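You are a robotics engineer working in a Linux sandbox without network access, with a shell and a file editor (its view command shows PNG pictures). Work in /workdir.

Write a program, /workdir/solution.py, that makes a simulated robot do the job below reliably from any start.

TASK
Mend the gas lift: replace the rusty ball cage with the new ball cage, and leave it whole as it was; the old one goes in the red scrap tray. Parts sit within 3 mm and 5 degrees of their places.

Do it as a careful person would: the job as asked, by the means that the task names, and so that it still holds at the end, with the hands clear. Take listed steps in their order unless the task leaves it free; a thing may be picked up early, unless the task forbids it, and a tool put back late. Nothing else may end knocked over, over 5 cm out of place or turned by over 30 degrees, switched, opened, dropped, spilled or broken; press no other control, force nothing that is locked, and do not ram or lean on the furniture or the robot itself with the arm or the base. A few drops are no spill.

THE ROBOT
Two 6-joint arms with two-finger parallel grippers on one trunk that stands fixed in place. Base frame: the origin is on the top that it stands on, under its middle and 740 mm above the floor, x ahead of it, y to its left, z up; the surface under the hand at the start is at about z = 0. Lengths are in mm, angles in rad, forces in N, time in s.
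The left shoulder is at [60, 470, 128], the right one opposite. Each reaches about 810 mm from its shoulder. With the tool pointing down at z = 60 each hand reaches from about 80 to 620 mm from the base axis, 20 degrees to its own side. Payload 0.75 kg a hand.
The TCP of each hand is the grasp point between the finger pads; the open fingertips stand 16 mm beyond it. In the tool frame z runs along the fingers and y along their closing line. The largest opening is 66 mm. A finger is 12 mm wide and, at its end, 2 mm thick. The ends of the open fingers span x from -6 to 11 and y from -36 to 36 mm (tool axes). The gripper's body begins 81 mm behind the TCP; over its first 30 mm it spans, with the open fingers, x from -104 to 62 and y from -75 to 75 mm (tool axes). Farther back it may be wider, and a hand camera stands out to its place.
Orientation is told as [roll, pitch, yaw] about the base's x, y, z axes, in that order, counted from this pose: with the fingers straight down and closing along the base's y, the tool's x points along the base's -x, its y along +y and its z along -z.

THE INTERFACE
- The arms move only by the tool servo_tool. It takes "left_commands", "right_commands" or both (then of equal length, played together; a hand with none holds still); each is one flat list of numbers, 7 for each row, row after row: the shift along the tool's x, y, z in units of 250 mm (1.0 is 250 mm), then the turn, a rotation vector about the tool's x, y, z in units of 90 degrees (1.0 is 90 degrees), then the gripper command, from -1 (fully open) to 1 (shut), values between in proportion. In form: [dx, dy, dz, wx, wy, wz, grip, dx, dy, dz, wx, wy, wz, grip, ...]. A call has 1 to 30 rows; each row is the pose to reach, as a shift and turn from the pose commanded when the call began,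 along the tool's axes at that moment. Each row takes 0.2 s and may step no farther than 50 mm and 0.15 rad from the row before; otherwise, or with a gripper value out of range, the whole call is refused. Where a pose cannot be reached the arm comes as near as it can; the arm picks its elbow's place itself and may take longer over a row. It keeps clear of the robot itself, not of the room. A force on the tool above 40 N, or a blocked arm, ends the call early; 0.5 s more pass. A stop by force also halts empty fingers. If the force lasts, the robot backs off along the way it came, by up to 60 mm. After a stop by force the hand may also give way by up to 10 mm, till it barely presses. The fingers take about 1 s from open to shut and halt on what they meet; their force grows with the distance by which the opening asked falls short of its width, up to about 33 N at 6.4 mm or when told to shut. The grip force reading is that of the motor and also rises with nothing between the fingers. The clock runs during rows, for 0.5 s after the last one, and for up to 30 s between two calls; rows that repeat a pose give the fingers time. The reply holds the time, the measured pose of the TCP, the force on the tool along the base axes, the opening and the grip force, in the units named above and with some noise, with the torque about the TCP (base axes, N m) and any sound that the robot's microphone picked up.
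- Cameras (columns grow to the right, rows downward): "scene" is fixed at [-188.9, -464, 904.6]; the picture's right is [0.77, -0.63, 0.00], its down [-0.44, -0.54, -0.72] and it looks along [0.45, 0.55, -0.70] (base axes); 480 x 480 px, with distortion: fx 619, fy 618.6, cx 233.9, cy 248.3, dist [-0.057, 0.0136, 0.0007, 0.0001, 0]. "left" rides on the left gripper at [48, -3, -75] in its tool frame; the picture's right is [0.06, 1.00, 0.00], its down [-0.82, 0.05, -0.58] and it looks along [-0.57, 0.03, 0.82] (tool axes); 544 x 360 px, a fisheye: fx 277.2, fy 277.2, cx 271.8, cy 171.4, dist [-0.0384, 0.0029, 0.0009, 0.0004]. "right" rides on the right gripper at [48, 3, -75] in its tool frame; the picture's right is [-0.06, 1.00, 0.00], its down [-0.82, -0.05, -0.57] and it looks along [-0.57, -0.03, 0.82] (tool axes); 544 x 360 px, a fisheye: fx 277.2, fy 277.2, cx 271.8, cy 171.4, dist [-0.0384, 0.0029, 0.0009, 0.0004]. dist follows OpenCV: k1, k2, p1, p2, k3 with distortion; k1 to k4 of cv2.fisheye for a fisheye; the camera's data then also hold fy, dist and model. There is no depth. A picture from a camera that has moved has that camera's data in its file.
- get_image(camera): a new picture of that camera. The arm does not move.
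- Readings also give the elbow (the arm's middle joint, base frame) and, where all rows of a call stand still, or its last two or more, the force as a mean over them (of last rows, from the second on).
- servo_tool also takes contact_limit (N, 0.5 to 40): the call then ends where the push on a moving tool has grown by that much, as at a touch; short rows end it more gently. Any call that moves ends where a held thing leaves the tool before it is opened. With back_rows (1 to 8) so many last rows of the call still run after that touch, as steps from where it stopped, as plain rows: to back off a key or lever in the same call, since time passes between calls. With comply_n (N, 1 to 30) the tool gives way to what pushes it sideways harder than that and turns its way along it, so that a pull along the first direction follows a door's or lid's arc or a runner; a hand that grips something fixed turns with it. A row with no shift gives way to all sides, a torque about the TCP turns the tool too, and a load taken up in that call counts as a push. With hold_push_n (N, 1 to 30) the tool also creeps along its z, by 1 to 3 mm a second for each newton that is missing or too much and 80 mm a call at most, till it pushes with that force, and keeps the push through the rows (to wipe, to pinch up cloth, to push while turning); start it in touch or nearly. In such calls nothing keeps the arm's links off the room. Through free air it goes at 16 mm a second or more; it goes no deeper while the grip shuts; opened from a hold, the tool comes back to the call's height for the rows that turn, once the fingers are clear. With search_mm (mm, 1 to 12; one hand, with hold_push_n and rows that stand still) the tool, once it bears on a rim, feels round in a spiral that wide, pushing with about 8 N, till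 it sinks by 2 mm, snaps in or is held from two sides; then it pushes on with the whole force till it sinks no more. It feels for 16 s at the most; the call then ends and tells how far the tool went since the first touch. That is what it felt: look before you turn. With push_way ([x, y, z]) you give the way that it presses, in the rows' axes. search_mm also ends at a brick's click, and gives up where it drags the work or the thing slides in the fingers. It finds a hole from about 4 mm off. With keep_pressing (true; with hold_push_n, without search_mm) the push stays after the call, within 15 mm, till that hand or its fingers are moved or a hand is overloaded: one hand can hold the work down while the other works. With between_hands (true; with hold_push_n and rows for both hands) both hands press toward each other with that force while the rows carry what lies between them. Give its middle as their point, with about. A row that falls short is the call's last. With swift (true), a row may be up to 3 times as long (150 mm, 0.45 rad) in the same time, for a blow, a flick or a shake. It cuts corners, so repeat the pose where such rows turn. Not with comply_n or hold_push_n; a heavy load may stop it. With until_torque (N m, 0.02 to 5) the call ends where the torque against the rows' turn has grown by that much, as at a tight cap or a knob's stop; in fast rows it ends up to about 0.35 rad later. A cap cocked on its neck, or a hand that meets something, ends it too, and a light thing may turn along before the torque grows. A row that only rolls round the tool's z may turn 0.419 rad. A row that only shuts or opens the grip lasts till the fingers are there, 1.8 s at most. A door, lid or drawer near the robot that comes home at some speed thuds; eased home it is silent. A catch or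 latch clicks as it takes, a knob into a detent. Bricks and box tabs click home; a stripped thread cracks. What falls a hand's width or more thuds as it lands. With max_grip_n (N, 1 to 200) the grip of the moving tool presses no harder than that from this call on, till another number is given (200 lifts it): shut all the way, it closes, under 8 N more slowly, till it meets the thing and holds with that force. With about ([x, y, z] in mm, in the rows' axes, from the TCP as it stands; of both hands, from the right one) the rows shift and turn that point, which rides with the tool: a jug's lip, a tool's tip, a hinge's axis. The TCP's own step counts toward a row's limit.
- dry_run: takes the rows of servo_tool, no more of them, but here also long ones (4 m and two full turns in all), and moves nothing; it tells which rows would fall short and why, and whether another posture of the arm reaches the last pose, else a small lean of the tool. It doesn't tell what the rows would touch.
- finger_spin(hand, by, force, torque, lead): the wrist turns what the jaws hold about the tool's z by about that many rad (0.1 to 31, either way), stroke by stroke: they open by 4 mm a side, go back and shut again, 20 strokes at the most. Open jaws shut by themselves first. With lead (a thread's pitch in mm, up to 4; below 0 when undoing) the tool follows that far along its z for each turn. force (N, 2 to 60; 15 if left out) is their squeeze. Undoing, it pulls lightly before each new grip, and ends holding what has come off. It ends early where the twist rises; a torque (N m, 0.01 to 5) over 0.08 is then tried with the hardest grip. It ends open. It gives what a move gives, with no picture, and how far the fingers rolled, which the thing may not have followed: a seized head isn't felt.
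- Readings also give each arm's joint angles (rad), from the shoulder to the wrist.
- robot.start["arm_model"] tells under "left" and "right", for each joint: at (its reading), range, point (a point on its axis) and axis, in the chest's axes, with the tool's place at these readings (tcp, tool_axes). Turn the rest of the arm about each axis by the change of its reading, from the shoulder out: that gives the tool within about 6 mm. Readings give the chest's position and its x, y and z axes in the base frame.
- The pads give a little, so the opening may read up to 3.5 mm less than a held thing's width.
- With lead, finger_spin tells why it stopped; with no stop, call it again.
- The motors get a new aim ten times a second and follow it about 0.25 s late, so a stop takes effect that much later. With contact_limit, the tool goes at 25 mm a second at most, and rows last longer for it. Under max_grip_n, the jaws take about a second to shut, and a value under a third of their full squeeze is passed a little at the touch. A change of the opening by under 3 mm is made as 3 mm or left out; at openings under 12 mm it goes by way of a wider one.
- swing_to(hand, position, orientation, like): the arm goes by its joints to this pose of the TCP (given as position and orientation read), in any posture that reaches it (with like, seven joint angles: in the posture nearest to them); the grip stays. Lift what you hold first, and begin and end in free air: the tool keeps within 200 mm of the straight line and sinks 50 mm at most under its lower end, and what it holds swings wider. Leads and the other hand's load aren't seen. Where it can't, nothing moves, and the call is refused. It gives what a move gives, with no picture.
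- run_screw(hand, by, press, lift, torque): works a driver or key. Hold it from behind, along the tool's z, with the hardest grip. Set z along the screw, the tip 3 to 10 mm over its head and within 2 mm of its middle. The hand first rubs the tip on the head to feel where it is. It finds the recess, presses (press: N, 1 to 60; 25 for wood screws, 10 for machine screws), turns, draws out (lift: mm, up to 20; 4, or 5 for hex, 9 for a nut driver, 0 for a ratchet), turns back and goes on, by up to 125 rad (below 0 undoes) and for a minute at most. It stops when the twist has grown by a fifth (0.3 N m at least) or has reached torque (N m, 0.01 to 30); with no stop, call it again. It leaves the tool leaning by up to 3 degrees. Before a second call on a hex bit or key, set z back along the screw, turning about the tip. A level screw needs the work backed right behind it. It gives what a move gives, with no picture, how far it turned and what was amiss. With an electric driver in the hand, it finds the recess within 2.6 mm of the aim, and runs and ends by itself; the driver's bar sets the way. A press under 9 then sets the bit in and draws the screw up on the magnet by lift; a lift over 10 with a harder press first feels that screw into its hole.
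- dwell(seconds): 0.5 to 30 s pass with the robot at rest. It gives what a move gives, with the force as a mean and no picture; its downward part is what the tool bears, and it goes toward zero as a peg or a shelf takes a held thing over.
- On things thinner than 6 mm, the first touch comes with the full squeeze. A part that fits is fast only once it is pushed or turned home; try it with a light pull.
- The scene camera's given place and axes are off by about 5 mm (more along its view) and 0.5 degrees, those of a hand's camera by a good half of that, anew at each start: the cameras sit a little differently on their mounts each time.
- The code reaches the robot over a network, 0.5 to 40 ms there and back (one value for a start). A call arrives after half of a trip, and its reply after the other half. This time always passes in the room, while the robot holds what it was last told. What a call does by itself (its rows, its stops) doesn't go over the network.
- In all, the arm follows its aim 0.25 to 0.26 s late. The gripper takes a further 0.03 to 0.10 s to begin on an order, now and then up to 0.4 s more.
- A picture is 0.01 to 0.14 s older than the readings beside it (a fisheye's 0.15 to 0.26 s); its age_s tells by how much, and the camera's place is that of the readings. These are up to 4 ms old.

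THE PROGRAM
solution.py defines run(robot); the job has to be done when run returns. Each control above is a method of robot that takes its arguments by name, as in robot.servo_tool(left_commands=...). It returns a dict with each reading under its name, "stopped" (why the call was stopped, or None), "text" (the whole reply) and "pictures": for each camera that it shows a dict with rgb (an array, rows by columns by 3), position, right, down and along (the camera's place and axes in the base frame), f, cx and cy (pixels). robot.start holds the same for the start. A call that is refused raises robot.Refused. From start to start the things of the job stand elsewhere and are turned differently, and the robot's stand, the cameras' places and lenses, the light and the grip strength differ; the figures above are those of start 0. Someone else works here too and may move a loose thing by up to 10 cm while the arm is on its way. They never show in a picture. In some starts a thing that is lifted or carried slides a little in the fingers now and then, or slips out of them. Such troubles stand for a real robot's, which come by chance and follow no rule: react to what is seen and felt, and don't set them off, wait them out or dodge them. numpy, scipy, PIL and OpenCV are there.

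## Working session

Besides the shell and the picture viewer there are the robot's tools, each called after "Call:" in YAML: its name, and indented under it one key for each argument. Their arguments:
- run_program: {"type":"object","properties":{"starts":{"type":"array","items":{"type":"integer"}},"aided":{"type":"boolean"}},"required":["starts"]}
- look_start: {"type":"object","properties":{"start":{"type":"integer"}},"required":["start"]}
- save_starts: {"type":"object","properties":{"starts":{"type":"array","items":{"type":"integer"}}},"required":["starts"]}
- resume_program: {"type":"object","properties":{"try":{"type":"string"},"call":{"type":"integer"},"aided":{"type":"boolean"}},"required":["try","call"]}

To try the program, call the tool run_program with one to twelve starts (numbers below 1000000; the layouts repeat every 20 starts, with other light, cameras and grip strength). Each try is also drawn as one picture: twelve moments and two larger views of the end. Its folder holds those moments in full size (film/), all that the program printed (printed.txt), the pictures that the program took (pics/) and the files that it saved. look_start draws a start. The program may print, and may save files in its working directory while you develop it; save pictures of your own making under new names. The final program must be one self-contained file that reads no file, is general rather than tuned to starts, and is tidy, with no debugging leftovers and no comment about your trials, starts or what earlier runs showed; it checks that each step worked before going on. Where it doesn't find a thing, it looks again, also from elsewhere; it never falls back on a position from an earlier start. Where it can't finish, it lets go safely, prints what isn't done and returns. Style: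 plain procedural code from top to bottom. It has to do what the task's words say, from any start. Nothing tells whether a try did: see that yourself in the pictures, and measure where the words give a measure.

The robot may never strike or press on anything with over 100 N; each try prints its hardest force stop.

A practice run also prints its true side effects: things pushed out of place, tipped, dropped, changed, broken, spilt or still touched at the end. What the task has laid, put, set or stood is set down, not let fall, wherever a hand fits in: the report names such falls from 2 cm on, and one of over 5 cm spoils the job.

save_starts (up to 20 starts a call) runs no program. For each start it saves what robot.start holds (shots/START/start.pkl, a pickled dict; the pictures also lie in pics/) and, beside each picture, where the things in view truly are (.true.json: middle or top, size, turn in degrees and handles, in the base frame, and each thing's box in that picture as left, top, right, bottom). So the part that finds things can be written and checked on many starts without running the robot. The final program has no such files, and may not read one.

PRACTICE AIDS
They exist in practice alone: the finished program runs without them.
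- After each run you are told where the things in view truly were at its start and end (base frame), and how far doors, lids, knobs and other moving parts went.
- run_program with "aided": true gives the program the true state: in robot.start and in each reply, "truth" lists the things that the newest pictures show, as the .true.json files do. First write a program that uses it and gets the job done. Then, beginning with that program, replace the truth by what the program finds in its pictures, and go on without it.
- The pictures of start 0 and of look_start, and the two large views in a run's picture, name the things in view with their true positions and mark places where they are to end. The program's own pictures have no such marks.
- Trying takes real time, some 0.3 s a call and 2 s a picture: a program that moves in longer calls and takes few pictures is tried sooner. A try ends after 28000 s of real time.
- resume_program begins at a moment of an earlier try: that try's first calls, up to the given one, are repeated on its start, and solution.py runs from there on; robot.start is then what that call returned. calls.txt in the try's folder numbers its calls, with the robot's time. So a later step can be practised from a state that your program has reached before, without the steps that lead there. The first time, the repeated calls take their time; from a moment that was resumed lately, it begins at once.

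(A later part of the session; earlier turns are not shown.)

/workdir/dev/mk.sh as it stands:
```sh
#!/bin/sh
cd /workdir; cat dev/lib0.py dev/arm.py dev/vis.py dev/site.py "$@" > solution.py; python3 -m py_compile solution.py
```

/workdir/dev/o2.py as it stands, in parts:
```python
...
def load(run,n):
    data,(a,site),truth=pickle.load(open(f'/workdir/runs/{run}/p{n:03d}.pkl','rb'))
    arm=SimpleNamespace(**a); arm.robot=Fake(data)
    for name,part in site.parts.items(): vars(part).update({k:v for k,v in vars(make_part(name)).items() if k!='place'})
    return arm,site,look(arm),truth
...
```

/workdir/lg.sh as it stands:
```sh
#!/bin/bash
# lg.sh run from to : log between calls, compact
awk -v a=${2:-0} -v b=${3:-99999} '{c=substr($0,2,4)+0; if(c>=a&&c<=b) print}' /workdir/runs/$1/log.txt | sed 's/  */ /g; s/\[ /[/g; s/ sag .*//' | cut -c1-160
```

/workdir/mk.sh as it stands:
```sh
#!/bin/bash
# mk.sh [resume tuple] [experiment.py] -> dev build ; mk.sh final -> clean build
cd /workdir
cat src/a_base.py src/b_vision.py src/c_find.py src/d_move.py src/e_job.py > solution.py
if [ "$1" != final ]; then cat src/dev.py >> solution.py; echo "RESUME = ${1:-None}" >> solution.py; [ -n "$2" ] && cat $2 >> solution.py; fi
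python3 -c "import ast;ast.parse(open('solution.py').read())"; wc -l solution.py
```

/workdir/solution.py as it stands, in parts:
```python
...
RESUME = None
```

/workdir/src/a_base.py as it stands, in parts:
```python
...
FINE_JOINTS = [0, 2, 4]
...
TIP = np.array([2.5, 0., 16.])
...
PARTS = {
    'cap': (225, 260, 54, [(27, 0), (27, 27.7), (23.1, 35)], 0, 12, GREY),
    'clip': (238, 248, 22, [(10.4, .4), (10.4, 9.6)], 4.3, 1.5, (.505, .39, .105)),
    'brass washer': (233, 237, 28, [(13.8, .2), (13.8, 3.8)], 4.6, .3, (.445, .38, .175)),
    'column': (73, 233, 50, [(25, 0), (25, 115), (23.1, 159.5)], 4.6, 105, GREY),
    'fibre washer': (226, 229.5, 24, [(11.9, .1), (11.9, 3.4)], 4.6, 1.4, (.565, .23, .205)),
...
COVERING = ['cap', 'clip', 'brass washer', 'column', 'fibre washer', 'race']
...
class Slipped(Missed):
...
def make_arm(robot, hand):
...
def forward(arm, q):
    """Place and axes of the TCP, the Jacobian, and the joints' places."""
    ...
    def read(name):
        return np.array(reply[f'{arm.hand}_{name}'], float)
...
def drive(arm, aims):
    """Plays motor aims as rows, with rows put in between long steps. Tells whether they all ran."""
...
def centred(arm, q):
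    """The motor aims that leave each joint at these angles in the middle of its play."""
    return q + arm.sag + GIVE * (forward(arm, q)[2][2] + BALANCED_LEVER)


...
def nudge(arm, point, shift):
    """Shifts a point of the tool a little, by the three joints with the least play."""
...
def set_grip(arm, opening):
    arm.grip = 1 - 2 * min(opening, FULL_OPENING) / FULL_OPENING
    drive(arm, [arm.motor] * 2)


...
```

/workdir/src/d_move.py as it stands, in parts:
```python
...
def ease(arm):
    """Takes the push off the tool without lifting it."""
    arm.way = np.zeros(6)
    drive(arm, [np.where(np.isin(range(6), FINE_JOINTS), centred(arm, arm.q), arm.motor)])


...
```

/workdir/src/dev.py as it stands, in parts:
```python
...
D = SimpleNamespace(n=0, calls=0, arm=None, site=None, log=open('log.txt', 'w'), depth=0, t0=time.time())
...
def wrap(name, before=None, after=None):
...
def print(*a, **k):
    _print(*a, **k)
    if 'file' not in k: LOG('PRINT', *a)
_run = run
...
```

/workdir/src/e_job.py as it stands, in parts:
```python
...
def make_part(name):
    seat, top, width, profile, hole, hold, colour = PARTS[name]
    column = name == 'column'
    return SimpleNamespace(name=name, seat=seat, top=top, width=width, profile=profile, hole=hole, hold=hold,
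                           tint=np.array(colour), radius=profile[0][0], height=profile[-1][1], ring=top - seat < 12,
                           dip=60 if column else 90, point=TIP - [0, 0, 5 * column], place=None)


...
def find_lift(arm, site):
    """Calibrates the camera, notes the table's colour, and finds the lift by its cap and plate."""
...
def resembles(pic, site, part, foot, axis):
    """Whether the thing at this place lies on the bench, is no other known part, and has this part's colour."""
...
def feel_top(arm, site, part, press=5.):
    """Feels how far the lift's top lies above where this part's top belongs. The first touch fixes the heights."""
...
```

```bash
cd /workdir && cat src/e_job.py
```

```text
# ---------------------------------------------------------------- looking about

def make_part(name):
    seat, top, width, profile, hole, hold, colour = PARTS[name]
    column = name == 'column'
    return SimpleNamespace(name=name, seat=seat, top=top, width=width, profile=profile, hole=hole, hold=hold,
                           tint=np.array(colour), radius=profile[0][0], height=profile[-1][1], ring=top - seat < 12,
                           dip=60 if column else 90, point=TIP - [0, 0, 5 * column], place=None)


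def lookouts(arm, site, near=None):
    """Pictures from one place after another: first over a given place and round it, then over the whole table."""
    poses = [(around_shoulder(arm, distance, azimuth, 280), dip) for distance, azimuth, dip in LOOKOUTS]
    if near is not None:
        out, side = level(bearing(arm, near)), level(bearing(arm, near) + 90)
        poses = [(near + a * out + b * side + z * UP, 90)
                 for a, b, z in ((-10, 0, 70), (0, 0, 170), (-70, 70, 170), (-70, -70, 170))] + poses
    for place, dip in poses:
        if travel(arm, site, TIP, place, tool_axes(bearing(arm, place), dip)):
            yield look(arm)


def gaze(pic):
    """The middle and the reach of what a picture shows of the table in front of the fingers."""
    ray = unit(pic.axes @ [0, -.25, 1])
    distance = -pic.eye[2] / ray[2]
    return pic.eye + distance * ray, .75 * distance


def find_lift(arm, site):
    """Calibrates the camera, notes the table's colour, and finds the lift by its cap and plate."""
    for distance, azimuth in ((240, 15), (280, 25), (220, 0)):
        must_travel(arm, site, TIP, around_shoulder(arm, distance, azimuth, 240), tool_axes(azimuth))
        pic = look(arm)
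        if calibrate_camera(arm, pic):
            break
    else:
        raise Trouble("the hand's camera does not show the fingers clearly")
    site.table = np.median(tint(pic.rgb[20:120, 170:370]), axis=(0, 1))
    cap = site.parts['cap']
    for distance, azimuth, dip in LOOKOUTS:
        if dip == 90 and travel(arm, site, TIP, around_shoulder(arm, distance, azimuth, 300), tool_axes(azimuth)):
            pic = look(arm)
            for foot in search(pic, cap, at_height(arm.p + 60 * level(azimuth), cap.seat), 160):
                site.centre = at_height(foot, 0)
                site.yaw, site.spread = plate_yaw(pic, site.centre), np.diag(np.r_[MISREADING, 20, 20, .06])
                x, share, spread = fit_lift(arm, pic, site, (36, 8))
                if share > .6:
                    return adopt(arm, pic, site, x, spread)
            site.centre = None
    raise Trouble('the gas lift was not found')


def look_at_lift(arm, site):
    """A picture of the lift, from which the arm's true pose is corrected."""
    pic = look(arm)
    for reaches in ((), (10,), (24, 8)):
        x, share, spread = fit_lift(arm, pic, site, reaches)
        if share > .5:
            adopt(arm, pic, site, x, spread)
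            return pic
    raise Missed('the lift does not look as it should')


def share_of(colour, pic, spot, radius):
    """How much of what shows of a round patch has this colour; all of it if nothing shows."""
    rgb, valid, X = top_view(pic, spot, radius, radius / 16)
    inside = valid & (np.linalg.norm(X - spot, axis=2) < radius)
    return np.mean(np.linalg.norm(tint(rgb[inside]) - colour, axis=1) < .07) if inside.sum() > 50 else 1.


def resembles(pic, site, part, foot, axis):
    """Whether the thing at this place lies on the bench, is no other known part, and has this part's colour."""
    face, bench = (sample(pic.rgb, pixels(pic, circle(*ring)[0])[None])[0]
                   for ring in ((foot + part.height * axis, axis, .7 * part.radius), (at_height(foot, 0), UP, 45)))
    pale = np.mean(face) > 1.25 * np.median(bench.mean(1))
    return (np.linalg.norm(np.median(tint(face), axis=0) - part.tint) < .08 and share_of(site.table, pic, foot, 70) > .15
            and pale == {'new cage': True, 'race': False}.get(part.name, pale)
            and all(other is part or other.place is None or np.linalg.norm((foot - other.place)[:2]) > 15
                    for other in site.parts.values()))


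def guesses_on_edge(pic, site, part, around, reach):
    """Feet and axes that a ring standing on its edge might have, from the patches of its colour and size."""
    rgb, valid, X = top_view(pic, at_height(around, part.radius), reach, 1.)
    alike = valid & (np.linalg.norm(tint(rgb) - part.tint, axis=2) < np.linalg.norm(tint(rgb) - site.table, axis=2))
    for blob in cv2.findContours(alike.astype(np.uint8), cv2.RETR_EXTERNAL, cv2.CHAIN_APPROX_SIMPLE)[0]:
        (column, row), size, _ = cv2.minAreaRect(blob)
        if 1.5 * part.radius < max(size) < 3.5 * part.radius and min(size) > 2:
            middle = X[round(row), round(column)]
            for yaw in range(0, 180, 15):
                axis = level(yaw) * np.sign(level(yaw) @ (pic.eye - middle))
                yield middle - part.height / 2 * axis, axis


def identify(pic, site, part, around, reach):
    """The foot and axis of a part that the picture shows within reach of a place, or None twice."""
    guesses = [(foot, UP) for z in [0] + [PEG_SEAT] * (part.name == 'new cage')
               for foot in search(pic, part, at_height(around, z), reach)]
    guesses += guesses_on_edge(pic, site, part, around, reach) if part.ring else []
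    best = -np.inf, None, None
    for guess, axis in guesses:
        foot, _, share = fit_part(pic, part, guess, axis, (6, 1.5, .02))
        merit = share + .1 * axis[2] - np.linalg.norm(foot - around) / 1500
        if share > .5 and merit > best[0] and resembles(pic, site, part, foot, axis):
            best = merit, at_height(foot, guess[2]), axis
    return best[1:]


def spot_tray(arm, pic):
    """The spot that lies deepest inside what a picture shows of the red tray, that depth, and the tray's tint."""
    middle, reach = gaze(pic)
    rgb, valid, X = top_view(pic, at_height(middle, 14), reach, 2)
    colour, load = tint(rgb), [(place_of(arm, arm.held.foot), arm.R @ arm.held.axis, arm.held.profile)]
    red = (colour[..., 0] > .5) & (colour[..., 1] < colour[..., 2] + .07) & valid
    red[red] = ~hidden(X[red], pic.eye, load)
    depth = 2 * cv2.distanceTransform(np.pad(red, 1).astype(np.uint8), cv2.DIST_L2, 5)[1:-1, 1:-1]
    deepest = depth > depth.max() - 5
    return at_height(np.median(X[deepest], axis=0), TRAY_FLOOR), depth.max(), np.median(colour[deepest], axis=0)


# ---------------------------------------------------------------- handling the parts

def open_for(arm, part):
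    set_grip(arm, part.width + 13)


def topple(arm, part, foot, axis):
    """Pushes over a ring that stands on its edge, with the shut fingertips."""
    start = at_height(foot - 20 * axis, 1.3 * part.radius)
    set_grip(arm, 0)
    slide(arm, TIP, at_height(start, place_of(arm, TIP)[2]))
    slide(arm, TIP, start)
    slide(arm, TIP, start + (22 + part.height) * axis, stride=4)
    rise(arm, 30)
    open_for(arm, part)


def find_part(arm, site, part):
    """Finds a loose part, lays it flat if need be, and leaves the fingers above it. Gives the tool's axes for taking it."""
    for pic in lookouts(arm, site, None if part.place is None else part.place + part.height * UP):
        foot, axis = identify(pic, site, part, *gaze(pic))
        for _ in range(6):
            if foot is None:
                break
            part.place = foot
            R = choose_axes(arm, site, foot + part.hold * UP, [part.dip], 70)
            if R is None or not travel(arm, site, part.point, foot + (part.height + 30) * UP, R):
                break
            foot, axis = identify(look(arm), site, part, foot, 45)
            if foot is not None and np.linalg.norm(foot - part.place) < 10:
                if axis[2]:
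                    part.place = foot
                    return R
                topple(arm, part, foot, axis)
    raise Trouble(f'the {part.name} was not found within reach')


def feel_top(arm, site, part, press=5.):
    """Feels how far the lift's top lies above where this part's top belongs. The first touch fixes the heights."""
    above = at_height(site.centre, max(ROD_TOP, part.top) + 14)
    R = tool_axes(bearing(arm, above))
    open_for(arm, part)
    must_travel(arm, site, TIP, above, R)
    look_at_lift(arm, site)
    if part.top < ROD_TOP - 5:
        slide(arm, TIP, at_height(site.centre, part.top + 10), R)
    set_grip(arm, 14)
    touched = descend(arm, TIP, at_height(site.centre, part.top - 9), press)
    ease(arm)
    excess = place_of(arm, TIP)[2] - part.top
    if touched and site.touch is None:
        site.touch, excess = arm.q, 0.
    open_for(arm, part)
    return excess


def grasp(arm, part, foot, R, flat):
    """Lowers the open fingers round a part and shuts them; round a flat one, till they touch what it lies on."""
    if place_of(arm, part.point)[2] > foot[2] + part.hold + 14:
        slide(arm, part.point, foot + (part.hold + 10) * UP, R)
    if part.name == 'column':
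        foot = fit_part(look(arm), part, foot, UP, (4, 3, .005), reach=16)[0]
    if descend(arm, part.point, foot + (-8 if flat else part.hold) * UP):
        ease(arm)
        foot = at_height(foot, place_of(arm, TIP)[2] - .3) if flat else foot
    part.foot, part.axis = arm.R.T @ (at_height(place_of(arm, part.point), foot[2]) - arm.p), arm.R.T @ UP
    set_grip(arm, 0)
    if not -4.5 < arm.width - part.width < 1:
        width = arm.width
        open_for(arm, part)
        rise(arm, part.height - part.hold + 20)
        raise Missed(f'the fingers shut to {width:.1f} mm, not on it')
    arm.held, part.place = part, None


def measure_load(arm, pic):
    """Measures how the held part sits in the fingers."""
    part = arm.held
    for spread, reach in (((1.5, .8, .03), 6), ((4, 4, .15), 24)):
        foot, axis, share = fit_part(pic, part, place_of(arm, part.foot), arm.R @ part.axis, spread, reach=reach)
        if share > .5:
            part.foot, part.axis = arm.R.T @ (foot - arm.p), arm.R.T @ axis
            return


def release(arm):
    part, arm.held = arm.held, None
    ease(arm)
    open_for(arm, part)


def upright(arm, R):
    """Tool axes near the given ones in which the held part stands upright."""
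    return turn(np.cross(R @ arm.held.axis, UP)) @ R


def take_off(arm, site, part):
    """Takes the topmost part off the lift. One that is missing may have clung inside the column and dropped out of it."""
    excess = feel_top(arm, site, part)
    if excess < -2:
        site.stack.remove(part)
        part.place = site.parts['column'].place if part.place is None else part.place
        slide(arm, TIP, at_height(site.centre, ROD_TOP + 14))
        raise Missed('it is not on the lift')
    foot = at_height(site.centre, place_of(arm, TIP)[2] - part.top + part.seat)
    R = tool_axes(bearing(arm, foot), part.dip)
    if part.name == 'column':
        rise(arm, 30)
        slide(arm, part.point, at_height(foot, ROD_TOP + 20), R)
    grasp(arm, part, foot, R, part.name == 'brass washer')
    slide(arm, part.foot, at_height(place_of(arm, part.foot), ROD_TOP + 14), R)
    site.stack.remove(part)


def pick_up(arm, site, part):
    """Takes a part from where it lies, first moving the column away if that stands over it."""
    column = site.parts['column']
    if part.ring and part.place is not None and column.place is not None and np.linalg.norm(part.place - column.place) < 60:
        carry(arm, site, column, park)
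    open_for(arm, part)
    R = find_part(arm, site, part)
    grasp(arm, part, part.place, R, part.ring and part.place[2] == 0)
    rise(arm, 35)


def set_down(arm, site, spot, R, colour):
    """Lowers the held part onto a place and lets go, if the place is bare and has this colour. Tells whether it did."""
    part = arm.held
    if R is None or not travel(arm, site, part.foot, spot + 110 * UP, R):
        return False
    pic = look(arm)
    measure_load(arm, pic)
    if part.dip == 90 and share_of(colour, pic, spot - 5 * level(bearing(arm, spot)), 22) < .9:
        return False
    slide(arm, part.foot, spot + 14 * UP, upright(arm, R) if part.name == 'column' else R, 30)
    if not descend(arm, part.foot, spot - 12 * UP) or place_of(arm, part.foot)[2] > spot[2] + 12:
        rise(arm, 40)
        return False
    part.place = at_height(place_of(arm, part.foot), spot[2])
    release(arm)
    rise(arm, part.height - part.hold + 25)
    return True


def park(arm, site):
    """Sets the held part down on a free place of the table; the tall column beyond the others, with more room."""
    part = arm.held
    distances, first, room = ((420, 480), 10, 85) if part.name == 'column' else ((250, 315, 190), 0, 36)
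    for distance in distances:
        for azimuth in [*range(first, 66, 2), *range(first - 2, -16, -2)]:
            spot, things = around_shoulder(arm, distance, azimuth, 0), obstacles(site)
            if (np.linalg.norm(things[:, :2] - spot[:2], axis=1) > things[:, 2] + part.radius + room).all():
                if set_down(arm, site, spot, choose_axes(arm, site, spot + part.hold * UP, [part.dip]), site.table):
                    return
    raise Trouble(f'there is no free place for the {part.name}')


def scrap(arm, site):
    """Sets the held part down in the scrap tray."""
    for enough in (36, 28, 22):
        for pic in lookouts(arm, site):
            spot, depth, colour = spot_tray(arm, pic)
            if depth > enough:
                if set_down(arm, site, spot, choose_axes(arm, site, spot, [90, 75, 60]), colour):
                    return
                break
    raise Trouble('the scrap tray was not found within reach')


def pass_narrow(arm, site, R, top, bottom, height):
    """Feels the held part's way down the lift's axis, trying again a little aside where it meets an edge."""
    part = arm.held
    point = part.foot + height * part.axis
    for attempt in range(6 if part.name == 'column' else 4):
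        axis = site.centre + height * UP + level(137 * attempt) * min(attempt, 1) * (.9 if part.ring else 1.8)
        if attempt or part.name == 'column':
            slide(arm, point, axis + top * UP, R)
        if not descend(arm, point, axis + bottom * UP, 6) or place_of(arm, part.foot)[2] < part.seat + 4.5:
            return True
    return False


def lower_onto_lift(arm, site, R):
    """Lowers the held part from above the rod to its seat, and presses it home if it is a push fit."""
    part = arm.held
    narrows = COLUMN_NARROWS if part.name == 'column' else [(ROD_TOP + 9, part.seat - 7, 0)]
    if not all(pass_narrow(arm, site, R, *narrow) for narrow in narrows):
        slide(arm, part.foot, at_height(site.centre, ROD_TOP + 22), R)
        raise Missed('it does not go down to its seat')
    if part.name in PUSH_FITS and not arm.snapped:
        descend(arm, part.foot, at_height(site.centre, part.seat - 3), 14)
    release(arm)


def put_on(arm, site):
    """Puts the held part on the lift and feels whether it sits at its height."""
    part, azimuth = arm.held, bearing(arm, site.centre)
    R, above = tool_axes(azimuth, part.dip), at_height(site.centre, ROD_TOP + 22)
    column = part.name == 'column'
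    must_travel(arm, site, part.foot, above - 110 * column * (level(azimuth) + level(azimuth + 90)), R)
    measure_load(arm, look_at_lift(arm, site))
    if column:
        R = upright(arm, R)
        slide(arm, part.foot, above, R)
    try:
        lower_onto_lift(arm, site, R)
    except Slipped:
        open_for(arm, part)
    loose = part.name in PUSH_FITS and not arm.snapped
    site.stack.append(part)
    slide(arm, TIP, at_height(place_of(arm, TIP), max(ROD_TOP, part.top) + 14))
    excess = feel_top(arm, site, part, 31 if loose else 5)
    slide(arm, TIP, at_height(site.centre, max(ROD_TOP, part.top) + 14))
    part.place = None if excess > -2 else site.centre
    if abs(excess) > 1.5:
        raise Missed(f"the lift's top is {excess:.1f} mm off")


def carry(arm, site, part, deliver):
    """Takes a part from the lift or the table and delivers it, beginning anew where a step fails."""
    for _ in range(7):
        try:
            if arm.held is None:
                (take_off if part in site.stack else pick_up)(arm, site, part)
            return deliver(arm, site)
        except Missed as missed:
            print(f'{part.name}: {missed}; trying again')
    raise Trouble(f'the {part.name} could not be moved')


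def withdraw(arm, site):
    """Sets down whatever is still held and takes the hand back to where it began."""
    try:
        if arm.held:
            park(arm, site)
        travel(arm, site, np.zeros(3), *arm.home)
    except (Trouble, Missed, arm.robot.Refused) as trouble:
        print('The hand could not be withdrawn:', trouble)


# ---------------------------------------------------------------- the job

def run(robot):
    arm = make_arm(robot, 'right')
    parts = {name: make_part(name) for name in PARTS}
    site = SimpleNamespace(parts=parts, stack=[parts[name] for name in ['rusty cage'] + COVERING[::-1]],
                           centre=None, offset=arm.offset, touch=None)
    steps = [(name, park) for name in COVERING] + [('rusty cage', scrap)]
    steps += [(name, put_on) for name in ['new cage'] + COVERING[::-1]]
    try:
        find_lift(arm, site)
        while steps:
            name, deliver = steps[0]
            carry(arm, site, parts[name], deliver)
            del steps[0]
        print('Done: the new ball cage is in, the lift is whole, and the rusty cage lies in the scrap tray.')
    except (Trouble, Missed, robot.Refused) as trouble:
        print(f'Stopped: {trouble}.')
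        print('Not done:', ', '.join(f"{deliver.__name__.replace('_', ' ')} the {name}" for name, deliver in steps))
    withdraw(arm, site)
```

```bash
cd /workdir && cat src/dev.py; cat dev/o2.py; cat dev/pv.py; ls; ls dev
```

```text
# ---- dev only
import pickle, time, traceback, copy, functools
np.set_printoptions(precision=1, suppress=True, linewidth=200, floatmode='fixed')
D = SimpleNamespace(n=0, calls=0, arm=None, site=None, log=open('log.txt', 'w'), depth=0, t0=time.time())
def LOG(*a):
    print(f"[{D.calls:4d} {D.arm.reply['clock'] if D.arm else 0:6.1f}]" + ' ' * D.depth, *a, file=D.log, flush=True)
class Counted:
    def __init__(self, robot): self.robot = robot; self.start = robot.start; self.Refused = robot.Refused
    def __getattr__(self, name):
        def call(**k):
            r = getattr(self.robot, name)(**k); D.calls += 1
            if r.get('stopped'): LOG('STOPPED', r['stopped'])
            extra = [l for l in r['text'].split('\n') if any(w in l for w in ('sound', 'hear', 'approached', 'click', 'thud'))]
            if extra: LOG('TEXT', extra)
            if 'truth' in r and name == 'get_image': D.truth = r['truth']
            return r
        return call
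def state():
    a = {k: v for k, v in vars(D.arm).items() if k not in ('robot',)}
    a['reply'] = {k: v for k, v in a['reply'].items() if k not in ('pictures', 'truth')}
    return a, D.site
def wrap(name, before=None, after=None):
    f = globals()[name]
    @functools.wraps(f)
    def g(*a, **k):
        if before: before(*a, **k)
        r = f(*a, **k)
        if after: after(r, *a, **k)
        return r
    globals()[name] = g
def truth_of(words):
    return [(t['name'], t.get('centre'), t.get('tilt')) for t in getattr(D, 'truth', []) if any(w in t['name'] for w in words) and 'arm' not in t['name']]
def after_look(pic, arm):
    D.n += 1; pickle.dump((pic.data, state(), getattr(D, 'truth', None)), open(f'p{D.n:03d}.pkl', 'wb')); LOG(f'look p{D.n:03d} tip', place_of(arm, TIP), 'w', arm.width, [(n[:5], c, t) for n, c, t in truth_of([arm.held.name.split()[0]])] if arm.held else '')
def before_carry(arm, site, part, deliver):
    D.site = site; pickle.dump((state(), D.n), open(f's_{D.calls}.pkl', 'wb')); LOG('=====', part.name, deliver.__name__, f'real {time.time() - D.t0:.0f}')
def set_site(arm, site): D.arm, D.site = arm, site
wrap('look', after=after_look)
wrap('find_lift', before=set_site)
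wrap('carry', before=before_carry)
wrap('calibrate_camera', after=lambda r, arm, pic: LOG('calib', r, arm.eye))
wrap('fit_lift', after=lambda r, arm, *a, **k: LOG(f'fit_lift {r[1]:.2f} moves tip by', (lambda p, R, *_: p + R @ TIP)(*forward(arm, arm.q + r[0][:6])) - place_of(arm, TIP), 'off', np.degrees(r[0][:6]), r[0][6:8]))
wrap('fit_part', after=lambda r, pic, part, foot, *a, **k: (r[2] > .4 and a[0][2] or a[1][0] < 5) and LOG(f'fit_part {part.name} {r[2]:.2f}', r[0], 'd', r[0] - foot, 'tilt', np.degrees(r[1][:2])))
wrap('measure_load', after=lambda r, arm, pic: LOG('load', arm.held.name, arm.held.foot, np.degrees(arm.held.axis[:2])))
wrap('nudge', after=lambda r, arm, point, shift: LOG('  nudge', shift, '->', place_of(arm, point), 'F', arm.force, 'w', arm.width))
wrap('descend', before=lambda arm, point, target, *a: LOG('descend', place_of(arm, point), 'to', target, a, 'F', arm.force), after=lambda r, arm, point, target, *a: LOG('descended', r, 'miss', place_of(arm, point) - target))
wrap('slide', after=lambda r, arm, point, target, *a, **k: LOG('slide', target, 'miss', place_of(arm, point) - target, 'F', arm.force))
wrap('travel', after=lambda r, arm, site, point, target, R: LOG('travel', r, target, 'miss', place_of(arm, point) - target, np.degrees(turn_of(arm.R @ R.T)), 'sag', arm.sag * 1000))
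wrap('set_grip', after=lambda r, arm, w: LOG('grip', w, '->', arm.width, 'tip', place_of(arm, TIP), 'F', arm.force))
wrap('ease', after=lambda r, arm: LOG('ease tip', place_of(arm, TIP), 'F', arm.force))
wrap('share_of', after=lambda r, c, pic, spot, radius: radius < 60 and LOG(f'share_of {r:.2f}', spot))
wrap('spot_tray', after=lambda r, arm, pic: LOG('tray', r[0], f'{r[1]:.0f}'))
wrap('feel_top', after=lambda r, arm, site, part, *a: LOG(f'FELT {part.name} {r:.1f} tip', place_of(arm, TIP), a))
wrap('identify', after=lambda r, pic, site, part, *a: LOG('identify', part.name, *r))
wrap('topple', before=lambda *a: LOG('TOPPLE'))
wrap('grasp', after=lambda r, arm, part, foot, *a: LOG(f'GRASPED {part.name} w {arm.width} tip-foot', place_of(arm, part.point) - foot))
FL = open('follow.txt', 'w')
def before_follow(arm, path): D.f = (arm.q.copy(), arm.sag.copy(), np.clip(np.diff([arm.q] + path, axis=0) / .0005, -1, 1)[-1], path[-1], len(path), arm.held.name if arm.held else '', getattr(arm, 'play', PLAY).copy())
wrap('follow', before=before_follow, after=lambda r, arm, path: (FL.write(repr((D.calls, r, D.f[4], D.f[5], [x.tolist() for x in (*D.f[:4], arm.q, D.f[6])])) + '\n'), FL.flush()))
_print = print
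def print(*a, **k):
    _print(*a, **k)
    if 'file' not in k: LOG('PRINT', *a)
_run = run
def run(robot):
    robot = Counted(robot)
    if not RESUME: return _run(robot)
    (a, site), D.n = pickle.load(open(f'/workdir/runs/{RESUME[0]}/s_{RESUME[1]}.pkl', 'rb')); D.calls = RESUME[1]
    vars(site).setdefault('touch', None)
    arm = SimpleNamespace(**a); arm.robot = robot; set_site(arm, site)
    for name, part in site.parts.items():
        vars(part).update({k: v for k, v in vars(make_part(name)).items() if k != 'place'})
    covering = ['cap', 'clip', 'brass washer', 'column', 'fibre washer', 'race']
    steps = [(name, park) for name in covering] + [('rusty cage', scrap)] + [(name, put_on) for name in ['new cage'] + covering[::-1]]
    try:
        if 'experiment' in globals(): return experiment(arm, site)
        for name, deliver in steps[RESUME[2]:RESUME[3]]: carry(arm, site, site.parts[name], deliver)
        if RESUME[3] > 13: withdraw(arm, site)
    except Trouble as t: print('Stopped:', t)
    pickle.dump((state(), D.n), open(f's_{D.calls}.pkl', 'wb'))
import sys,pickle,numpy as np,cv2
src=''.join(open(f'/workdir/src/{n}.py').read() for n in ('a_base','b_vision','c_find','d_move','e_job'))
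exec(src)
np.set_printoptions(precision=2,suppress=True,linewidth=200)
class Fake:
    def __init__(s,data): s.data=data
    def get_image(s,camera): return {'pictures':{camera:s.data}}
def load(run,n):
    data,(a,site),truth=pickle.load(open(f'/workdir/runs/{run}/p{n:03d}.pkl','rb'))
    arm=SimpleNamespace(**a); arm.robot=Fake(data)
    for name,part in site.parts.items(): vars(part).update({k:v for k,v in vars(make_part(name)).items() if k!='place'})
    return arm,site,look(arm),truth
def draw(pic,X,im=None,col=(0,0,255),sc=2):
    if im is None: im=cv2.resize(pic.data['rgb'][...,::-1].copy(),None,fx=sc,fy=sc,interpolation=cv2.INTER_CUBIC)
    for u,v in pixels(pic,X):
        u,v=int(round((u+.5)*sc-.5)),int(round((v+.5)*sc-.5))
        if 0<=u<im.shape[1] and 0<=v<im.shape[0]: cv2.circle(im,(u,v),1,col,-1)
    return im
#!/usr/bin/env python3
# pv.py run cols scale crop|- n n n ... : montage of pNNN.pkl pictures -> v/out.png
import sys,pickle,cv2,numpy as np
run,cols,sc,crop=sys.argv[1:5]; cols=int(cols); sc=float(sc); ims=[]
for n in sys.argv[5:]:
    r=run
    if ':' in n: r,n=n.split(':')
    im=pickle.load(open(f'/workdir/runs/{r}/p{int(n):03d}.pkl','rb'))[0]['rgb'][...,::-1].copy()
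    if crop!='-': x0,y0,x1,y1=map(int,crop.split(',')); im=im[y0:y1,x0:x1]
    im=cv2.resize(im,None,fx=sc,fy=sc,interpolation=cv2.INTER_CUBIC if sc>1 else cv2.INTER_AREA)
    cv2.putText(im,n,(4,14),0,.5,(0,255,255),1); ims.append(im)
while len(ims)%cols: ims.append(ims[0]*0)
cv2.imwrite('/workdir/v/out.png',np.vstack([np.hstack(ims[i:i+cols]) for i in range(0,len(ims),cols)]))
__pycache__
dev
lg.sh
mk.sh
pics
runs
shots
solution.py
src
src_v1
src_v2
start0
v
arm.py
e1.py
e10.py
e11.py
e12.py
e13.py
e2.py
e3.py
e4.py
e5.py
e6.py
e7.py
e8.py
e9.py
geo.py
kin.py
lib0.py
mk.sh
mont.py
o2.py
off.py
plot.py
pv.py
site.py
vis.py
```

```bash
cd /workdir && ./lg.sh 026_start2 0 60 | head -80
```

```text
[1 1.9] travel True [291.8 -408.0 240.0] miss [-0.6 -1.2 1.4] [-0.3 -0.3 -0.2]
[2 1.9] look p001 tip [291.2 -409.2 241.4] w 66.0 
[2 1.9] calib True [49.3 3.0 -79.8]
[3 5.7] travel True [290.5 -101.2 300.0] miss [-0.4 -0.8 3.1] [-0.2 -0.6 0.0]
[4 5.7] look p002 tip [290.1 -102.0 303.1] w 66.0 
[4 5.7] fit_lift 0.82 moves tip by [4.6 1.0 1.1] off [-0.0 -0.0 -0.2 -1.0 -0.8 1.0] [293.1 -87.8]
[4 5.7] ===== cap park real 5
[5 6.9] grip 67 -> 66.0 tip [294.7 -100.9 304.5] F [-4.5 -7.9 -8.1]
[6 8.7] travel True [293.1 -87.8 274.0] miss [1.1 -0.8 -2.7] [-0.6 -0.2 -0.2]
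[7 8.7] look p003 tip [294.2 -88.6 271.3] w 66.0 
[7 8.7] fit_lift 0.83 moves tip by [-0.3 0.1 0.4] off [0.1 -0.1 -0.1 -1.3 -0.9 1.6] [292.7 -87.5]
[8 10.3] grip 14 -> 14.5 tip [293.4 -87.8 267.4] F [1.8 3.2 0.6]
[8 10.3] descend [293.4 -87.8 267.4] to [292.7 -87.5 251.0] (5.0,) F [1.8 3.2 0.6]
[9 11.0] nudge [-0.5 0.2 -2.3] -> [292.9 -87.5 267.4] F [3.4 5.9 4.2] w 14.5
[10 11.7] nudge [-0.1 0.1 -2.1] -> [292.0 -86.9 266.4] F [4.5 8.4 5.6] w 14.5
[11 12.4] nudge [0.5 -0.4 -2.3] -> [293.0 -87.4 263.8] F [4.9 9.2 6.8] w 14.5
[12 13.1] nudge [-0.2 -0.0 -2.3] -> [291.8 -87.6 263.9] F [-4.4 -7.0 -4.9] w 14.5
[13 13.9] nudge [0.6 0.1 -2.3] -> [292.0 -87.2 263.9] F [3.3 5.7 5.6] w 14.5
[13 13.9] descended True miss [-0.7 0.2 12.9]
[14 14.8] ease tip [291.3 -87.6 267.6] F [-6.0 -11.1 -8.8]
[15 16.3] grip 67 -> 65.9 tip [291.3 -87.7 268.1] F [-0.8 -1.6 -1.1]
[15 16.3] FELT cap 0.0 tip [291.3 -87.7 268.1] ()
[16 17.8] slide [292.7 -87.5 255.1] miss [2.4 0.5 -4.8] F [4.7 7.3 3.4]
[16 17.8] descend [295.1 -86.9 250.3] to [292.7 -87.5 245.1] () F [4.7 7.3 3.4]
[17 18.7] nudge [-1.7 -0.4 -2.6] -> [293.6 -86.7 244.2] F [2.2 2.7 0.1] w 65.9
[17 18.7] descended False miss [0.9 0.7 -0.9]
[18 20.5] grip 0 -> 52.8 tip [292.7 -87.2 244.8] F [4.2 5.4 2.7]
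[18 20.5] GRASPED cap w 52.8 tip-foot [-0.0 0.2 11.7]
[19 20.5] TEXT ['heard: pop']
[19 22.2] slide [292.7 -87.3 263.5] miss [0.8 0.5 -0.8] F [-1.9 -1.9 -3.1]
[20 27.4] travel True [310.0 -470.1 110.0] miss [-0.3 -0.0 -1.5] [0.2 -0.2 -0.2]
[21 27.4] look p004 tip [309.4 -470.2 119.6] w 52.8 [('colum', [305.0, -469.0, 118.0], 2)]
[21 27.4] fit_part cap 0.31 [309.0 -470.2 108.3] d [-0.7 -0.1 -0.2] tilt [-0.4 -0.3]
[21 27.4] fit_part cap 0.84 [309.8 -469.9 100.2] d [0.1 0.2 -8.3] tilt [-1.6 -0.9]
[21 27.4] load cap [2.2 0.3 35.3] [1.3 -0.7]
[21 27.4] share_of 1.00 [305.0 -470.1 0.0]
[22 29.4] slide [310.0 -470.1 14.0] miss [-1.8 -0.2 1.3] F [2.7 -0.3 1.8]
[22 29.4] descend [308.2 -470.3 15.3] to [310.0 -470.1 -12.0] () F [2.7 -0.3 1.8]
[23 30.1] nudge [1.3 0.1 -2.3] -> [310.1 -470.2 13.7] F [3.5 -0.8 3.2] w 52.8
[24 30.8] nudge [-0.1 0.1 -2.3] -> [310.5 -469.2 11.5] F [3.9 -0.3 1.8] w 52.8
[25 31.5] nudge [-0.4 -0.6 -2.3] -> [310.7 -470.0 9.3] F [4.1 1.1 2.5] w 52.8
[26 32.2] nudge [-0.5 -0.1 -2.3] -> [310.8 -470.1 7.8] F [1.3 1.5 3.7] w 52.8
[27 33.0] nudge [-0.5 -0.0 -2.3] -> [310.2 -470.2 6.3] F [2.0 0.6 3.2] w 52.8
[28 33.9] nudge [-0.1 0.1 -2.1] -> [309.8 -470.5 3.3] F [1.1 0.5 1.2] w 52.8
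[29 34.6] nudge [0.1 0.3 -2.3] -> [310.7 -470.0 1.3] F [3.8 -1.0 6.8] w 52.8
[30 35.3] nudge [-0.5 -0.1 -2.4] -> [311.5 -469.9 0.8] F [3.1 -1.1 8.2] w 52.8
[30 35.3] descended True miss [1.5 0.2 12.8]
[31 36.0] ease tip [310.1 -470.0 19.9] F [-3.0 1.4 -0.7]
[32 37.1] grip 67 -> 65.8 tip [310.3 -470.0 20.0] F [-4.1 1.0 -1.6]
[33 39.3] slide [310.3 -470.0 68.0] miss [0.8 0.7 0.4] F [-1.0 0.4 -4.5]
[33 39.3] ===== clip park real 42
[34 40.6] grip 35 -> 34.8 tip [310.9 -469.6 68.7] F [-1.2 -0.6 -3.0]
[35 45.9] travel True [292.7 -87.5 263.5] miss [-1.5 -1.8 4.7] [0.4 -0.8 -0.2]
[36 45.9] look p005 tip [291.2 -89.2 268.2] w 34.8 
[36 45.9] fit_lift 0.44 moves tip by [1.3 2.2 -7.6] off [0.0 0.7 0.1 -1.0 -1.2 1.7] [292.9 -87.3]
[36 45.9] fit_lift 0.47 moves tip by [1.2 2.2 -7.6] off [0.2 0.5 0.5 -1.4 -1.5 1.4] [292.6 -87.5]
[36 45.9] fit_lift 0.43 moves tip by [1.3 2.3 -7.6] off [0.0 0.7 0.1 -1.0 -1.2 1.6] [292.9 -87.3]
[36 45.9] PRINT clip: the lift does not look as it should; trying again
[37 47.1] grip 35 -> 34.8 tip [291.2 -89.2 267.9] F [0.8 -0.2 1.7]
[38 48.4] travel True [292.7 -87.5 263.5] miss [-0.8 -0.1 -0.5] [-0.4 0.0 0.1]
[39 48.4] look p006 tip [292.0 -87.5 263.0] w 34.8 
[39 48.4] fit_lift 0.47 moves tip by [1.4 1.4 -7.7] off [0.1 0.6 0.3 -1.3 -1.2 1.4] [292.7 -87.4]
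[39 48.4] fit_lift 0.46 moves tip by [1.3 1.4 -7.7] off [0.1 0.6 0.4 -1.4 -1.3 1.4] [292.7 -87.4]
[39 48.4] fit_lift 0.47 moves tip by [1.4 1.4 -7.7] off [0.1 0.6 0.4 -1.4 -1.3 1.4] [292.7 -87.4]
[39 48.4] PRINT clip: the lift does not look as it should; trying again
[40 49.6] grip 35 -> 34.8 tip [292.1 -87.5 263.5] F [-4.6 -5.6 -7.1]
[41 51.0] travel True [292.7 -87.5 263.5] miss [0.3 0.8 -5.5] [-0.4 0.0 -0.0]
[42 51.0] look p007 tip [293.0 -86.6 258.0] w 34.8 
[42 51.0] fit_lift 0.41 moves tip by [0.8 0.6 -7.7] off [0.1 0.3 0.7 -1.2 -1.4 1.4] [292.7 -87.7]
[42 51.0] fit_lift 0.38 moves tip by [2.2 1.7 -7.7] off [-0.0 0.8 -0.1 -1.2 -1.1 1.6] [292.9 -87.3]
[42 51.0] fit_lift 0.36 moves tip by [2.0 1.8 -7.7] off [0.0 0.8 -0.0 -1.3 -1.1 1.6] [292.9 -87.3]
[42 51.0] PRINT clip: the lift does not look as it should; trying again
[43 52.2] grip 35 -> 34.8 tip [293.0 -86.8 257.6] F [6.1 8.8 5.9]
[44 53.6] travel True [292.7 -87.5 263.5] miss [-0.1 -0.2 1.7] [-0.1 -0.2 -0.0]
[45 53.6] look p008 tip [292.6 -87.7 265.2] w 34.8 
[45 53.6] fit_lift 0.48 moves tip by [1.0 1.5 -7.7] off [0.2 0.5 0.5 -1.4 -1.3 1.5] [292.6 -87.4]
[45 53.6] fit_lift 0.46 moves tip by [1.1 1.5 -7.7] off [0.2 0.5 0.4 -1.4 -1.3 1.5] [292.6 -87.4]
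[45 53.6] fit_lift 0.48 moves tip by [1.1 1.5 -7.7] off [0.2 0.5 0.4 -1.4 -1.3 1.5] [292.6 -87.4]
[45 53.6] PRINT clip: the lift does not look as it should; trying again
[46 54.8] grip 35 -> 34.8 tip [292.5 -87.9 265.5] F [-2.1 -4.7 -5.7]
```

```bash
cd /workdir && ./lg.sh 026_start5 150 260 | grep -v nudge | head -90
```

```text
[150 182.8] grip 14 -> 13.7 tip [250.6 -113.6 234.5] F [3.6 7.2 5.1]
[150 182.8] descend [250.6 -113.6 234.5] to [250.1 -115.1 220.5] (5.0,) F [3.6 7.2 5.1]
[157 188.0] descended True miss [0.0 0.1 5.2]
[158 188.8] ease tip [250.2 -114.9 225.6] F [0.1 -0.7 2.2]
[159 190.1] grip 37 -> 36.7 tip [249.9 -114.7 225.8] F [0.0 0.5 1.1]
[159 190.1] FELT fibre washer -3.9 tip [249.9 -114.7 225.8] ()
[160 192.1] slide [250.1 -115.1 263.5] miss [-0.1 0.2 -3.7] F [-2.1 -1.9 -3.4]
[160 192.1] PRINT fibre washer: it is not on the lift; trying again
[160 192.1] ===== column park real 229
[161 193.4] grip 63 -> 62.7 tip [250.2 -115.1 260.8] F [-2.2 -5.3 -6.4]
[162 197.7] travel True [467.2 -397.9 229.5] miss [2.2 1.2 -0.0] [0.4 -0.4 0.1]
[163 197.7] look p014 tip [469.5 -396.7 229.5] w 62.7 
[163 197.7] fit_part column 0.72 [479.0 -395.8 -2.7] d [2.7 -0.6 -2.7] tilt [-0.9 0.2]
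[163 197.7] identify column None None
[163 197.7] travel False [477.1 -396.1 329.5] miss [-7.6 -0.6 -100.0] [0.4 -0.4 0.1]
[164 200.1] travel True [396.0 -339.4 329.5] miss [-2.0 0.7 2.0] [-0.0 -0.0 0.3]
[165 200.1] look p015 tip [393.9 -338.7 331.5] w 62.7 
[165 200.1] fit_part column 0.94 [477.9 -396.4 -1.9] d [2.4 -2.2 -1.9] tilt [-0.3 0.5]
[165 200.1] fit_part column 0.50 [212.9 -51.7 -0.0] d [-5.5 -0.3 -0.0] tilt [2.0 0.4]
[165 200.1] identify column None None
[166 202.4] travel True [420.3 -477.3 329.5] miss [-0.3 -0.5 -0.1] [0.4 0.3 0.0]
[167 202.4] look p016 tip [420.0 -477.7 329.4] w 62.7 
[167 202.4] fit_part column 0.85 [477.0 -397.4 -1.1] d [1.1 -2.4 -1.1] tilt [-0.1 0.8]
[167 202.4] identify column None None
[168 206.6] travel True [290.4 -101.0 280.0] miss [-2.6 0.1 -1.3] [-0.3 -0.0 0.2]
[169 206.6] look p017 tip [287.8 -100.9 278.7] w 62.7 
[169 206.6] fit_part column 0.58 [240.0 -102.3 -0.0] d [-2.2 -0.1 -0.0] tilt [0.3 -0.0]
[169 206.6] identify column [240.0 -102.3 0.0] [0.0 0.0 1.0]
[170 209.2] travel True [398.7 -205.2 280.0] miss [1.1 -1.2 2.5] [0.2 -0.0 0.0]
[171 209.2] look p018 tip [399.8 -206.3 282.5] w 62.7 
[171 209.2] fit_part column 0.81 [478.4 -397.5 -2.0] d [2.2 -1.5 -2.0] tilt [-0.2 0.2]
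[171 209.2] identify column None None
[172 212.3] travel True [176.2 -150.4 280.0] miss [0.7 0.4 -1.2] [0.1 -0.2 -0.1]
[173 212.3] look p019 tip [176.9 -150.0 278.8] w 62.7 
[173 212.3] fit_part column 0.52 [254.9 595.1 -0.0] d [4.7 1.4 -0.0] tilt [-1.2 -0.1]
[173 212.3] identify column [254.9 595.1 0.0] [0.0 0.0 1.0]
[174 215.4] travel True [143.1 -78.6 280.0] miss [-1.0 0.1 0.2] [-0.4 -0.1 0.5]
[175 215.4] look p020 tip [142.0 -78.6 280.2] w 62.7 
[175 215.4] fit_part column 0.45 [338.4 -79.7 0.3] d [-3.5 0.0 0.3] tilt [1.1 -0.5]
[175 215.4] identify column None None
[176 217.8] travel True [234.8 -190.0 280.0] miss [1.7 0.0 -0.0] [0.4 -0.3 -0.5]
[177 217.8] look p021 tip [236.5 -190.0 280.0] w 62.7 
[177 217.8] identify column None None
[178 220.3] travel True [345.7 -304.9 280.0] miss [-0.8 0.2 -1.4] [-0.0 0.2 -0.1]
[179 220.3] look p022 tip [344.9 -304.7 278.6] w 62.7 
[179 220.3] identify column None None
[180 223.7] travel True [106.8 -204.0 280.0] miss [-1.0 1.5 -2.1] [-0.3 0.0 0.0]
[181 223.7] look p023 tip [105.8 -202.5 277.9] w 62.7 
[181 223.7] fit_part column 0.41 [-160.4 -207.5 -0.1] d [0.1 -2.5 -0.1] tilt [0.2 0.3]
[181 223.7] identify column None None
[182 227.8] travel True [276.6 -431.7 280.0] miss [2.0 0.2 -1.7] [0.4 0.0 -0.2]
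[183 227.8] look p024 tip [278.6 -431.5 278.3] w 62.7 
[183 227.8] fit_part column 0.72 [478.8 -397.0 -2.0] d [2.9 -1.6 -2.0] tilt [-0.3 0.7]
[183 227.8] identify column None None
[184 230.4] travel True [456.0 -414.2 280.0] miss [-1.2 -0.8 2.1] [0.2 0.0 -0.1]
[185 230.4] look p025 tip [454.8 -415.0 282.1] w 62.7 
[185 230.4] fit_part column 0.90 [477.4 -397.4 -2.2] d [1.3 -2.4 -2.2] tilt [-0.3 0.7]
[185 230.4] identify column None None
[186 233.5] travel True [215.5 -314.3 280.0] miss [-1.1 0.5 -0.3] [-0.2 -0.1 0.3]
[187 233.5] look p026 tip [214.4 -313.8 279.7] w 62.7 
[187 233.5] identify column None None
[188 236.1] travel True [289.7 -277.1 280.0] miss [-0.3 -0.2 2.6] [0.4 -0.3 -0.3]
[189 236.1] look p027 tip [289.4 -277.3 282.6] w 62.7 
[189 236.1] fit_part column 0.90 [482.3 -396.9 -2.8] d [3.2 -1.8 -2.8] tilt [-0.2 0.1]
[189 236.1] identify column None None
[190 238.9] travel True [357.0 -428.1 280.0] miss [0.4 -0.9 -1.9] [0.0 0.1 -0.3]
[191 238.9] look p028 tip [357.4 -429.1 278.1] w 62.7 
[191 238.9] fit_part column 0.86 [482.2 -395.1 -3.2] d [6.8 0.0 -3.2] tilt [-1.0 0.1]
[191 238.9] identify column None None
[191 238.9] PRINT Stopped: the column was not found within reach.
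[191 238.9] PRINT Not done: park the fibre washer, park the race, scrap the rusty cage, put on the new cage, put on the race, put on the fibre washer, put on th
[192 241.7] travel True [300.2 -470.0 325.9] miss [0.6 -1.4 -1.8] [0.3 0.4 -0.0]
```

```bash
cd /workdir && ls runs/026_start2 | head -30; sed -n 1,30p runs/026_start2/calls.txt | cut -c1-250; cat > /tmp/t.py <<'E'
exec(open('/workdir/dev/o2.py').read())
arm,site,pic,truth=load('026_start2',3)
print(np.degrees(arm.q), arm.sag*1000, (arm.motor-arm.q)*1000, (centred(arm,arm.q)-arm.q)*1000)
print(forward(arm,arm.q)[3])
J = (arm.J[:3] + np.cross(arm.J[3:].T, arm.R @ TIP).T)
print(J)
for s in ([-0.5,0.2,-2.3],[-.1,.1,-2.1],[.5,-.4,-2.3],[-.2,0,-2.3],[.6,.1,-2.3]): print(np.linalg.solve(J[:,FINE_JOINTS],s)*1000)
print(np.linalg.inv(arm.J.T*1e-3 if 0 else (arm.J*np.array([1e-3]*3+[1]*3)[:,None]).T))
E
python3 /tmp/t.py
```

```text
calls.txt
film
film.png
follow.txt
log.txt
p001.pkl
p002.pkl
p003.pkl
p004.pkl
p005.pkl
p006.pkl
p007.pkl
p008.pkl
p009.pkl
p010.pkl
p011.pkl
pics
printed.txt
s_33.pkl
s_4.pkl
solution.py
1 1.9 s servo_tool
2 1.9 s get_image
3 5.7 s servo_tool
4 5.7 s get_image
5 6.9 s servo_tool
6 8.7 s servo_tool
7 8.7 s get_image
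8 10.3 s servo_tool
9 11.0 s servo_tool
10 11.7 s servo_tool
11 12.4 s servo_tool
12 13.1 s servo_tool
13 13.9 s servo_tool
14 14.8 s servo_tool
15 16.3 s servo_tool
16 17.8 s servo_tool
17 18.7 s servo_tool
18 20.5 s servo_tool
19 22.2 s servo_tool
20 27.4 s servo_tool
21 27.4 s get_image
22 29.4 s servo_tool
23 30.1 s servo_tool
24 30.8 s servo_tool
25 31.5 s servo_tool
26 32.2 s servo_tool
27 33.0 s servo_tool
28 33.9 s servo_tool
29 34.6 s servo_tool
30 35.3 s servo_tool
[ 58.69  22.71  46.97   0.49 111.77  -0.99] [-2.94  1.71  2.14  4.16 -3.53 -0.77] [ -3.67 -16.38   3.63  11.52  -6.57  -2.22] [ -2.94 -15.33   1.18   4.16  -3.53  -0.77]
[[  60.   -470.1    80.  ]
 [  60.   -470.1   128.  ]
 [ 148.75 -324.21  381.83]
 [ 246.27 -163.93  451.26]
 [ 294.95  -83.81  485.93]
 [ 292.84  -85.66  381.27]]
[[-381.52   74.52  -57.49 -171.1  -112.71   -2.  ]
 [ 234.19  122.45  -94.47  104.82 -183.89    1.26]
 [   0.   -447.66 -277.06   -1.56    3.94   -0.02]]
[ 1.19  8.25 -3.81]
[ 0.31  7.52 -4.01]
[-1.41  8.25 -3.86]
[ 0.39  8.25 -3.74]
[-1.02  8.22 -6.06]
[[-1.89  2.73 -4.39 -0.02  1.64 -1.91]
 [ 1.15  4.49 -7.22 -0.    2.74  1.13]
 [-0.    1.97 -6.72 -0.02  4.75 -0.04]
 [-0.23 -0.89  1.43  0.56 -1.39 -0.02]
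 [-0.38  0.55 -0.88  0.91  0.85 -0.07]
 [ 0.   -0.01  0.01 -0.01 -0.01 -1.  ]]
```

```bash
cd /workdir
python3 - <<'E'
p='/workdir/src/dev.py'
s=open(p).read()
s=s.replace("_print = print\n","""DL = open('drive.txt', 'w')
wrap('drive', after=lambda r, arm, aims: (DL.write(repr((D.calls, len(aims), np.round(arm.motor, 5).tolist(), np.round(arm.q, 5).tolist(), np.round(centred(arm, arm.q) - arm.q, 5).tolist(), arm.force.tolist(), list(arm.reply['right_wrist_torque']), np.round(arm.p, 2).tolist(), arm.grip, arm.reply['clock'])) + '\\n'), DL.flush()))
_print = print
""")
s=s.replace("""    if not RESUME: return _run(robot)
""","""    if not RESUME and 'fresh' in globals(): return fresh(robot)
    if not RESUME: return _run(robot)
""")
open(p,'w').write(s)
E
cat > dev/x1.py <<'E'
def fresh(robot):
    arm = make_arm(robot, 'right')
    parts = {name: make_part(name) for name in PARTS}
    site = SimpleNamespace(parts=parts, stack=[parts[name] for name in ['rusty cage'] + COVERING[::-1]], centre=None, offset=arm.offset, touch=None)
    find_lift(arm, site)
    feel_top(arm, site, parts['cap'])
    for k in range(3):
        drive(arm, [arm.motor]*3)
    set_grip(arm, 14)
    for k in range(10):
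        nudge(arm, TIP, np.array([0,0,-2.]))
    for k in range(3):
        drive(arm, [arm.motor]*3)
    ease(arm)
    for k in range(3):
        drive(arm, [arm.motor]*3)
    for k in range(8):
        nudge(arm, TIP, np.array([0,0,2.]))
E
./mk.sh None dev/x1.py
```

```text
1192 solution.py
```

Call:
run_program:
  starts: [2]
  aided: true

```text
start 2: the program ran to its end; ended at 41 s after 43 calls; force stops 0; side effects: none; picture: runs/027_start2/film.png
truly, at the start (base frame, mm): new ball cage middle [167.0, 83.0, 22.0], turned -90.0 degrees; outer column middle [287.0, -87.0, 153.0], turned -90.0 degrees; column end cap middle [287.0, -86.0, 243.0], turned -90.0 degrees; red scrap tray top [287.0, 102.0, 4.0], turned -59.0 degrees; arm pad middle [342.0, 449.0, 37.0], turned -90.0 degrees; pad plate middle [420.0, 449.0, 21.0], turned -90.0 degrees; armrest leaflet middle [566.0, 604.0, 133.0], turned -90.0 degrees; armrest column middle [367.0, 835.0, 105.0], turned -90.0 degrees
truly, at the end (base frame, mm): new ball cage middle [167.0, 83.0, 22.0], turned -90.0 degrees; outer column middle [287.0, -86.0, 153.0], turned -90.0 degrees; column end cap middle [287.0, -86.0, 243.0], turned -90.0 degrees; red scrap tray top [287.0, 102.0, 4.0], turned -59.0 degrees; arm pad middle [342.0, 449.0, 37.0], turned -90.0 degrees; pad plate middle [420.0, 449.0, 21.0], turned -90.0 degrees; scrap tray middle [287.0, 102.0, 14.0], turned -59.0 degrees; gas lift leaflet middle [520.0, 73.0, 133.0], turned -93.0 degrees; armrest leaflet middle [566.0, 604.0, 133.0], turned -90.0 degrees; armrest column middle [367.0, 835.0, 105.0], turned -90.0 degrees
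```

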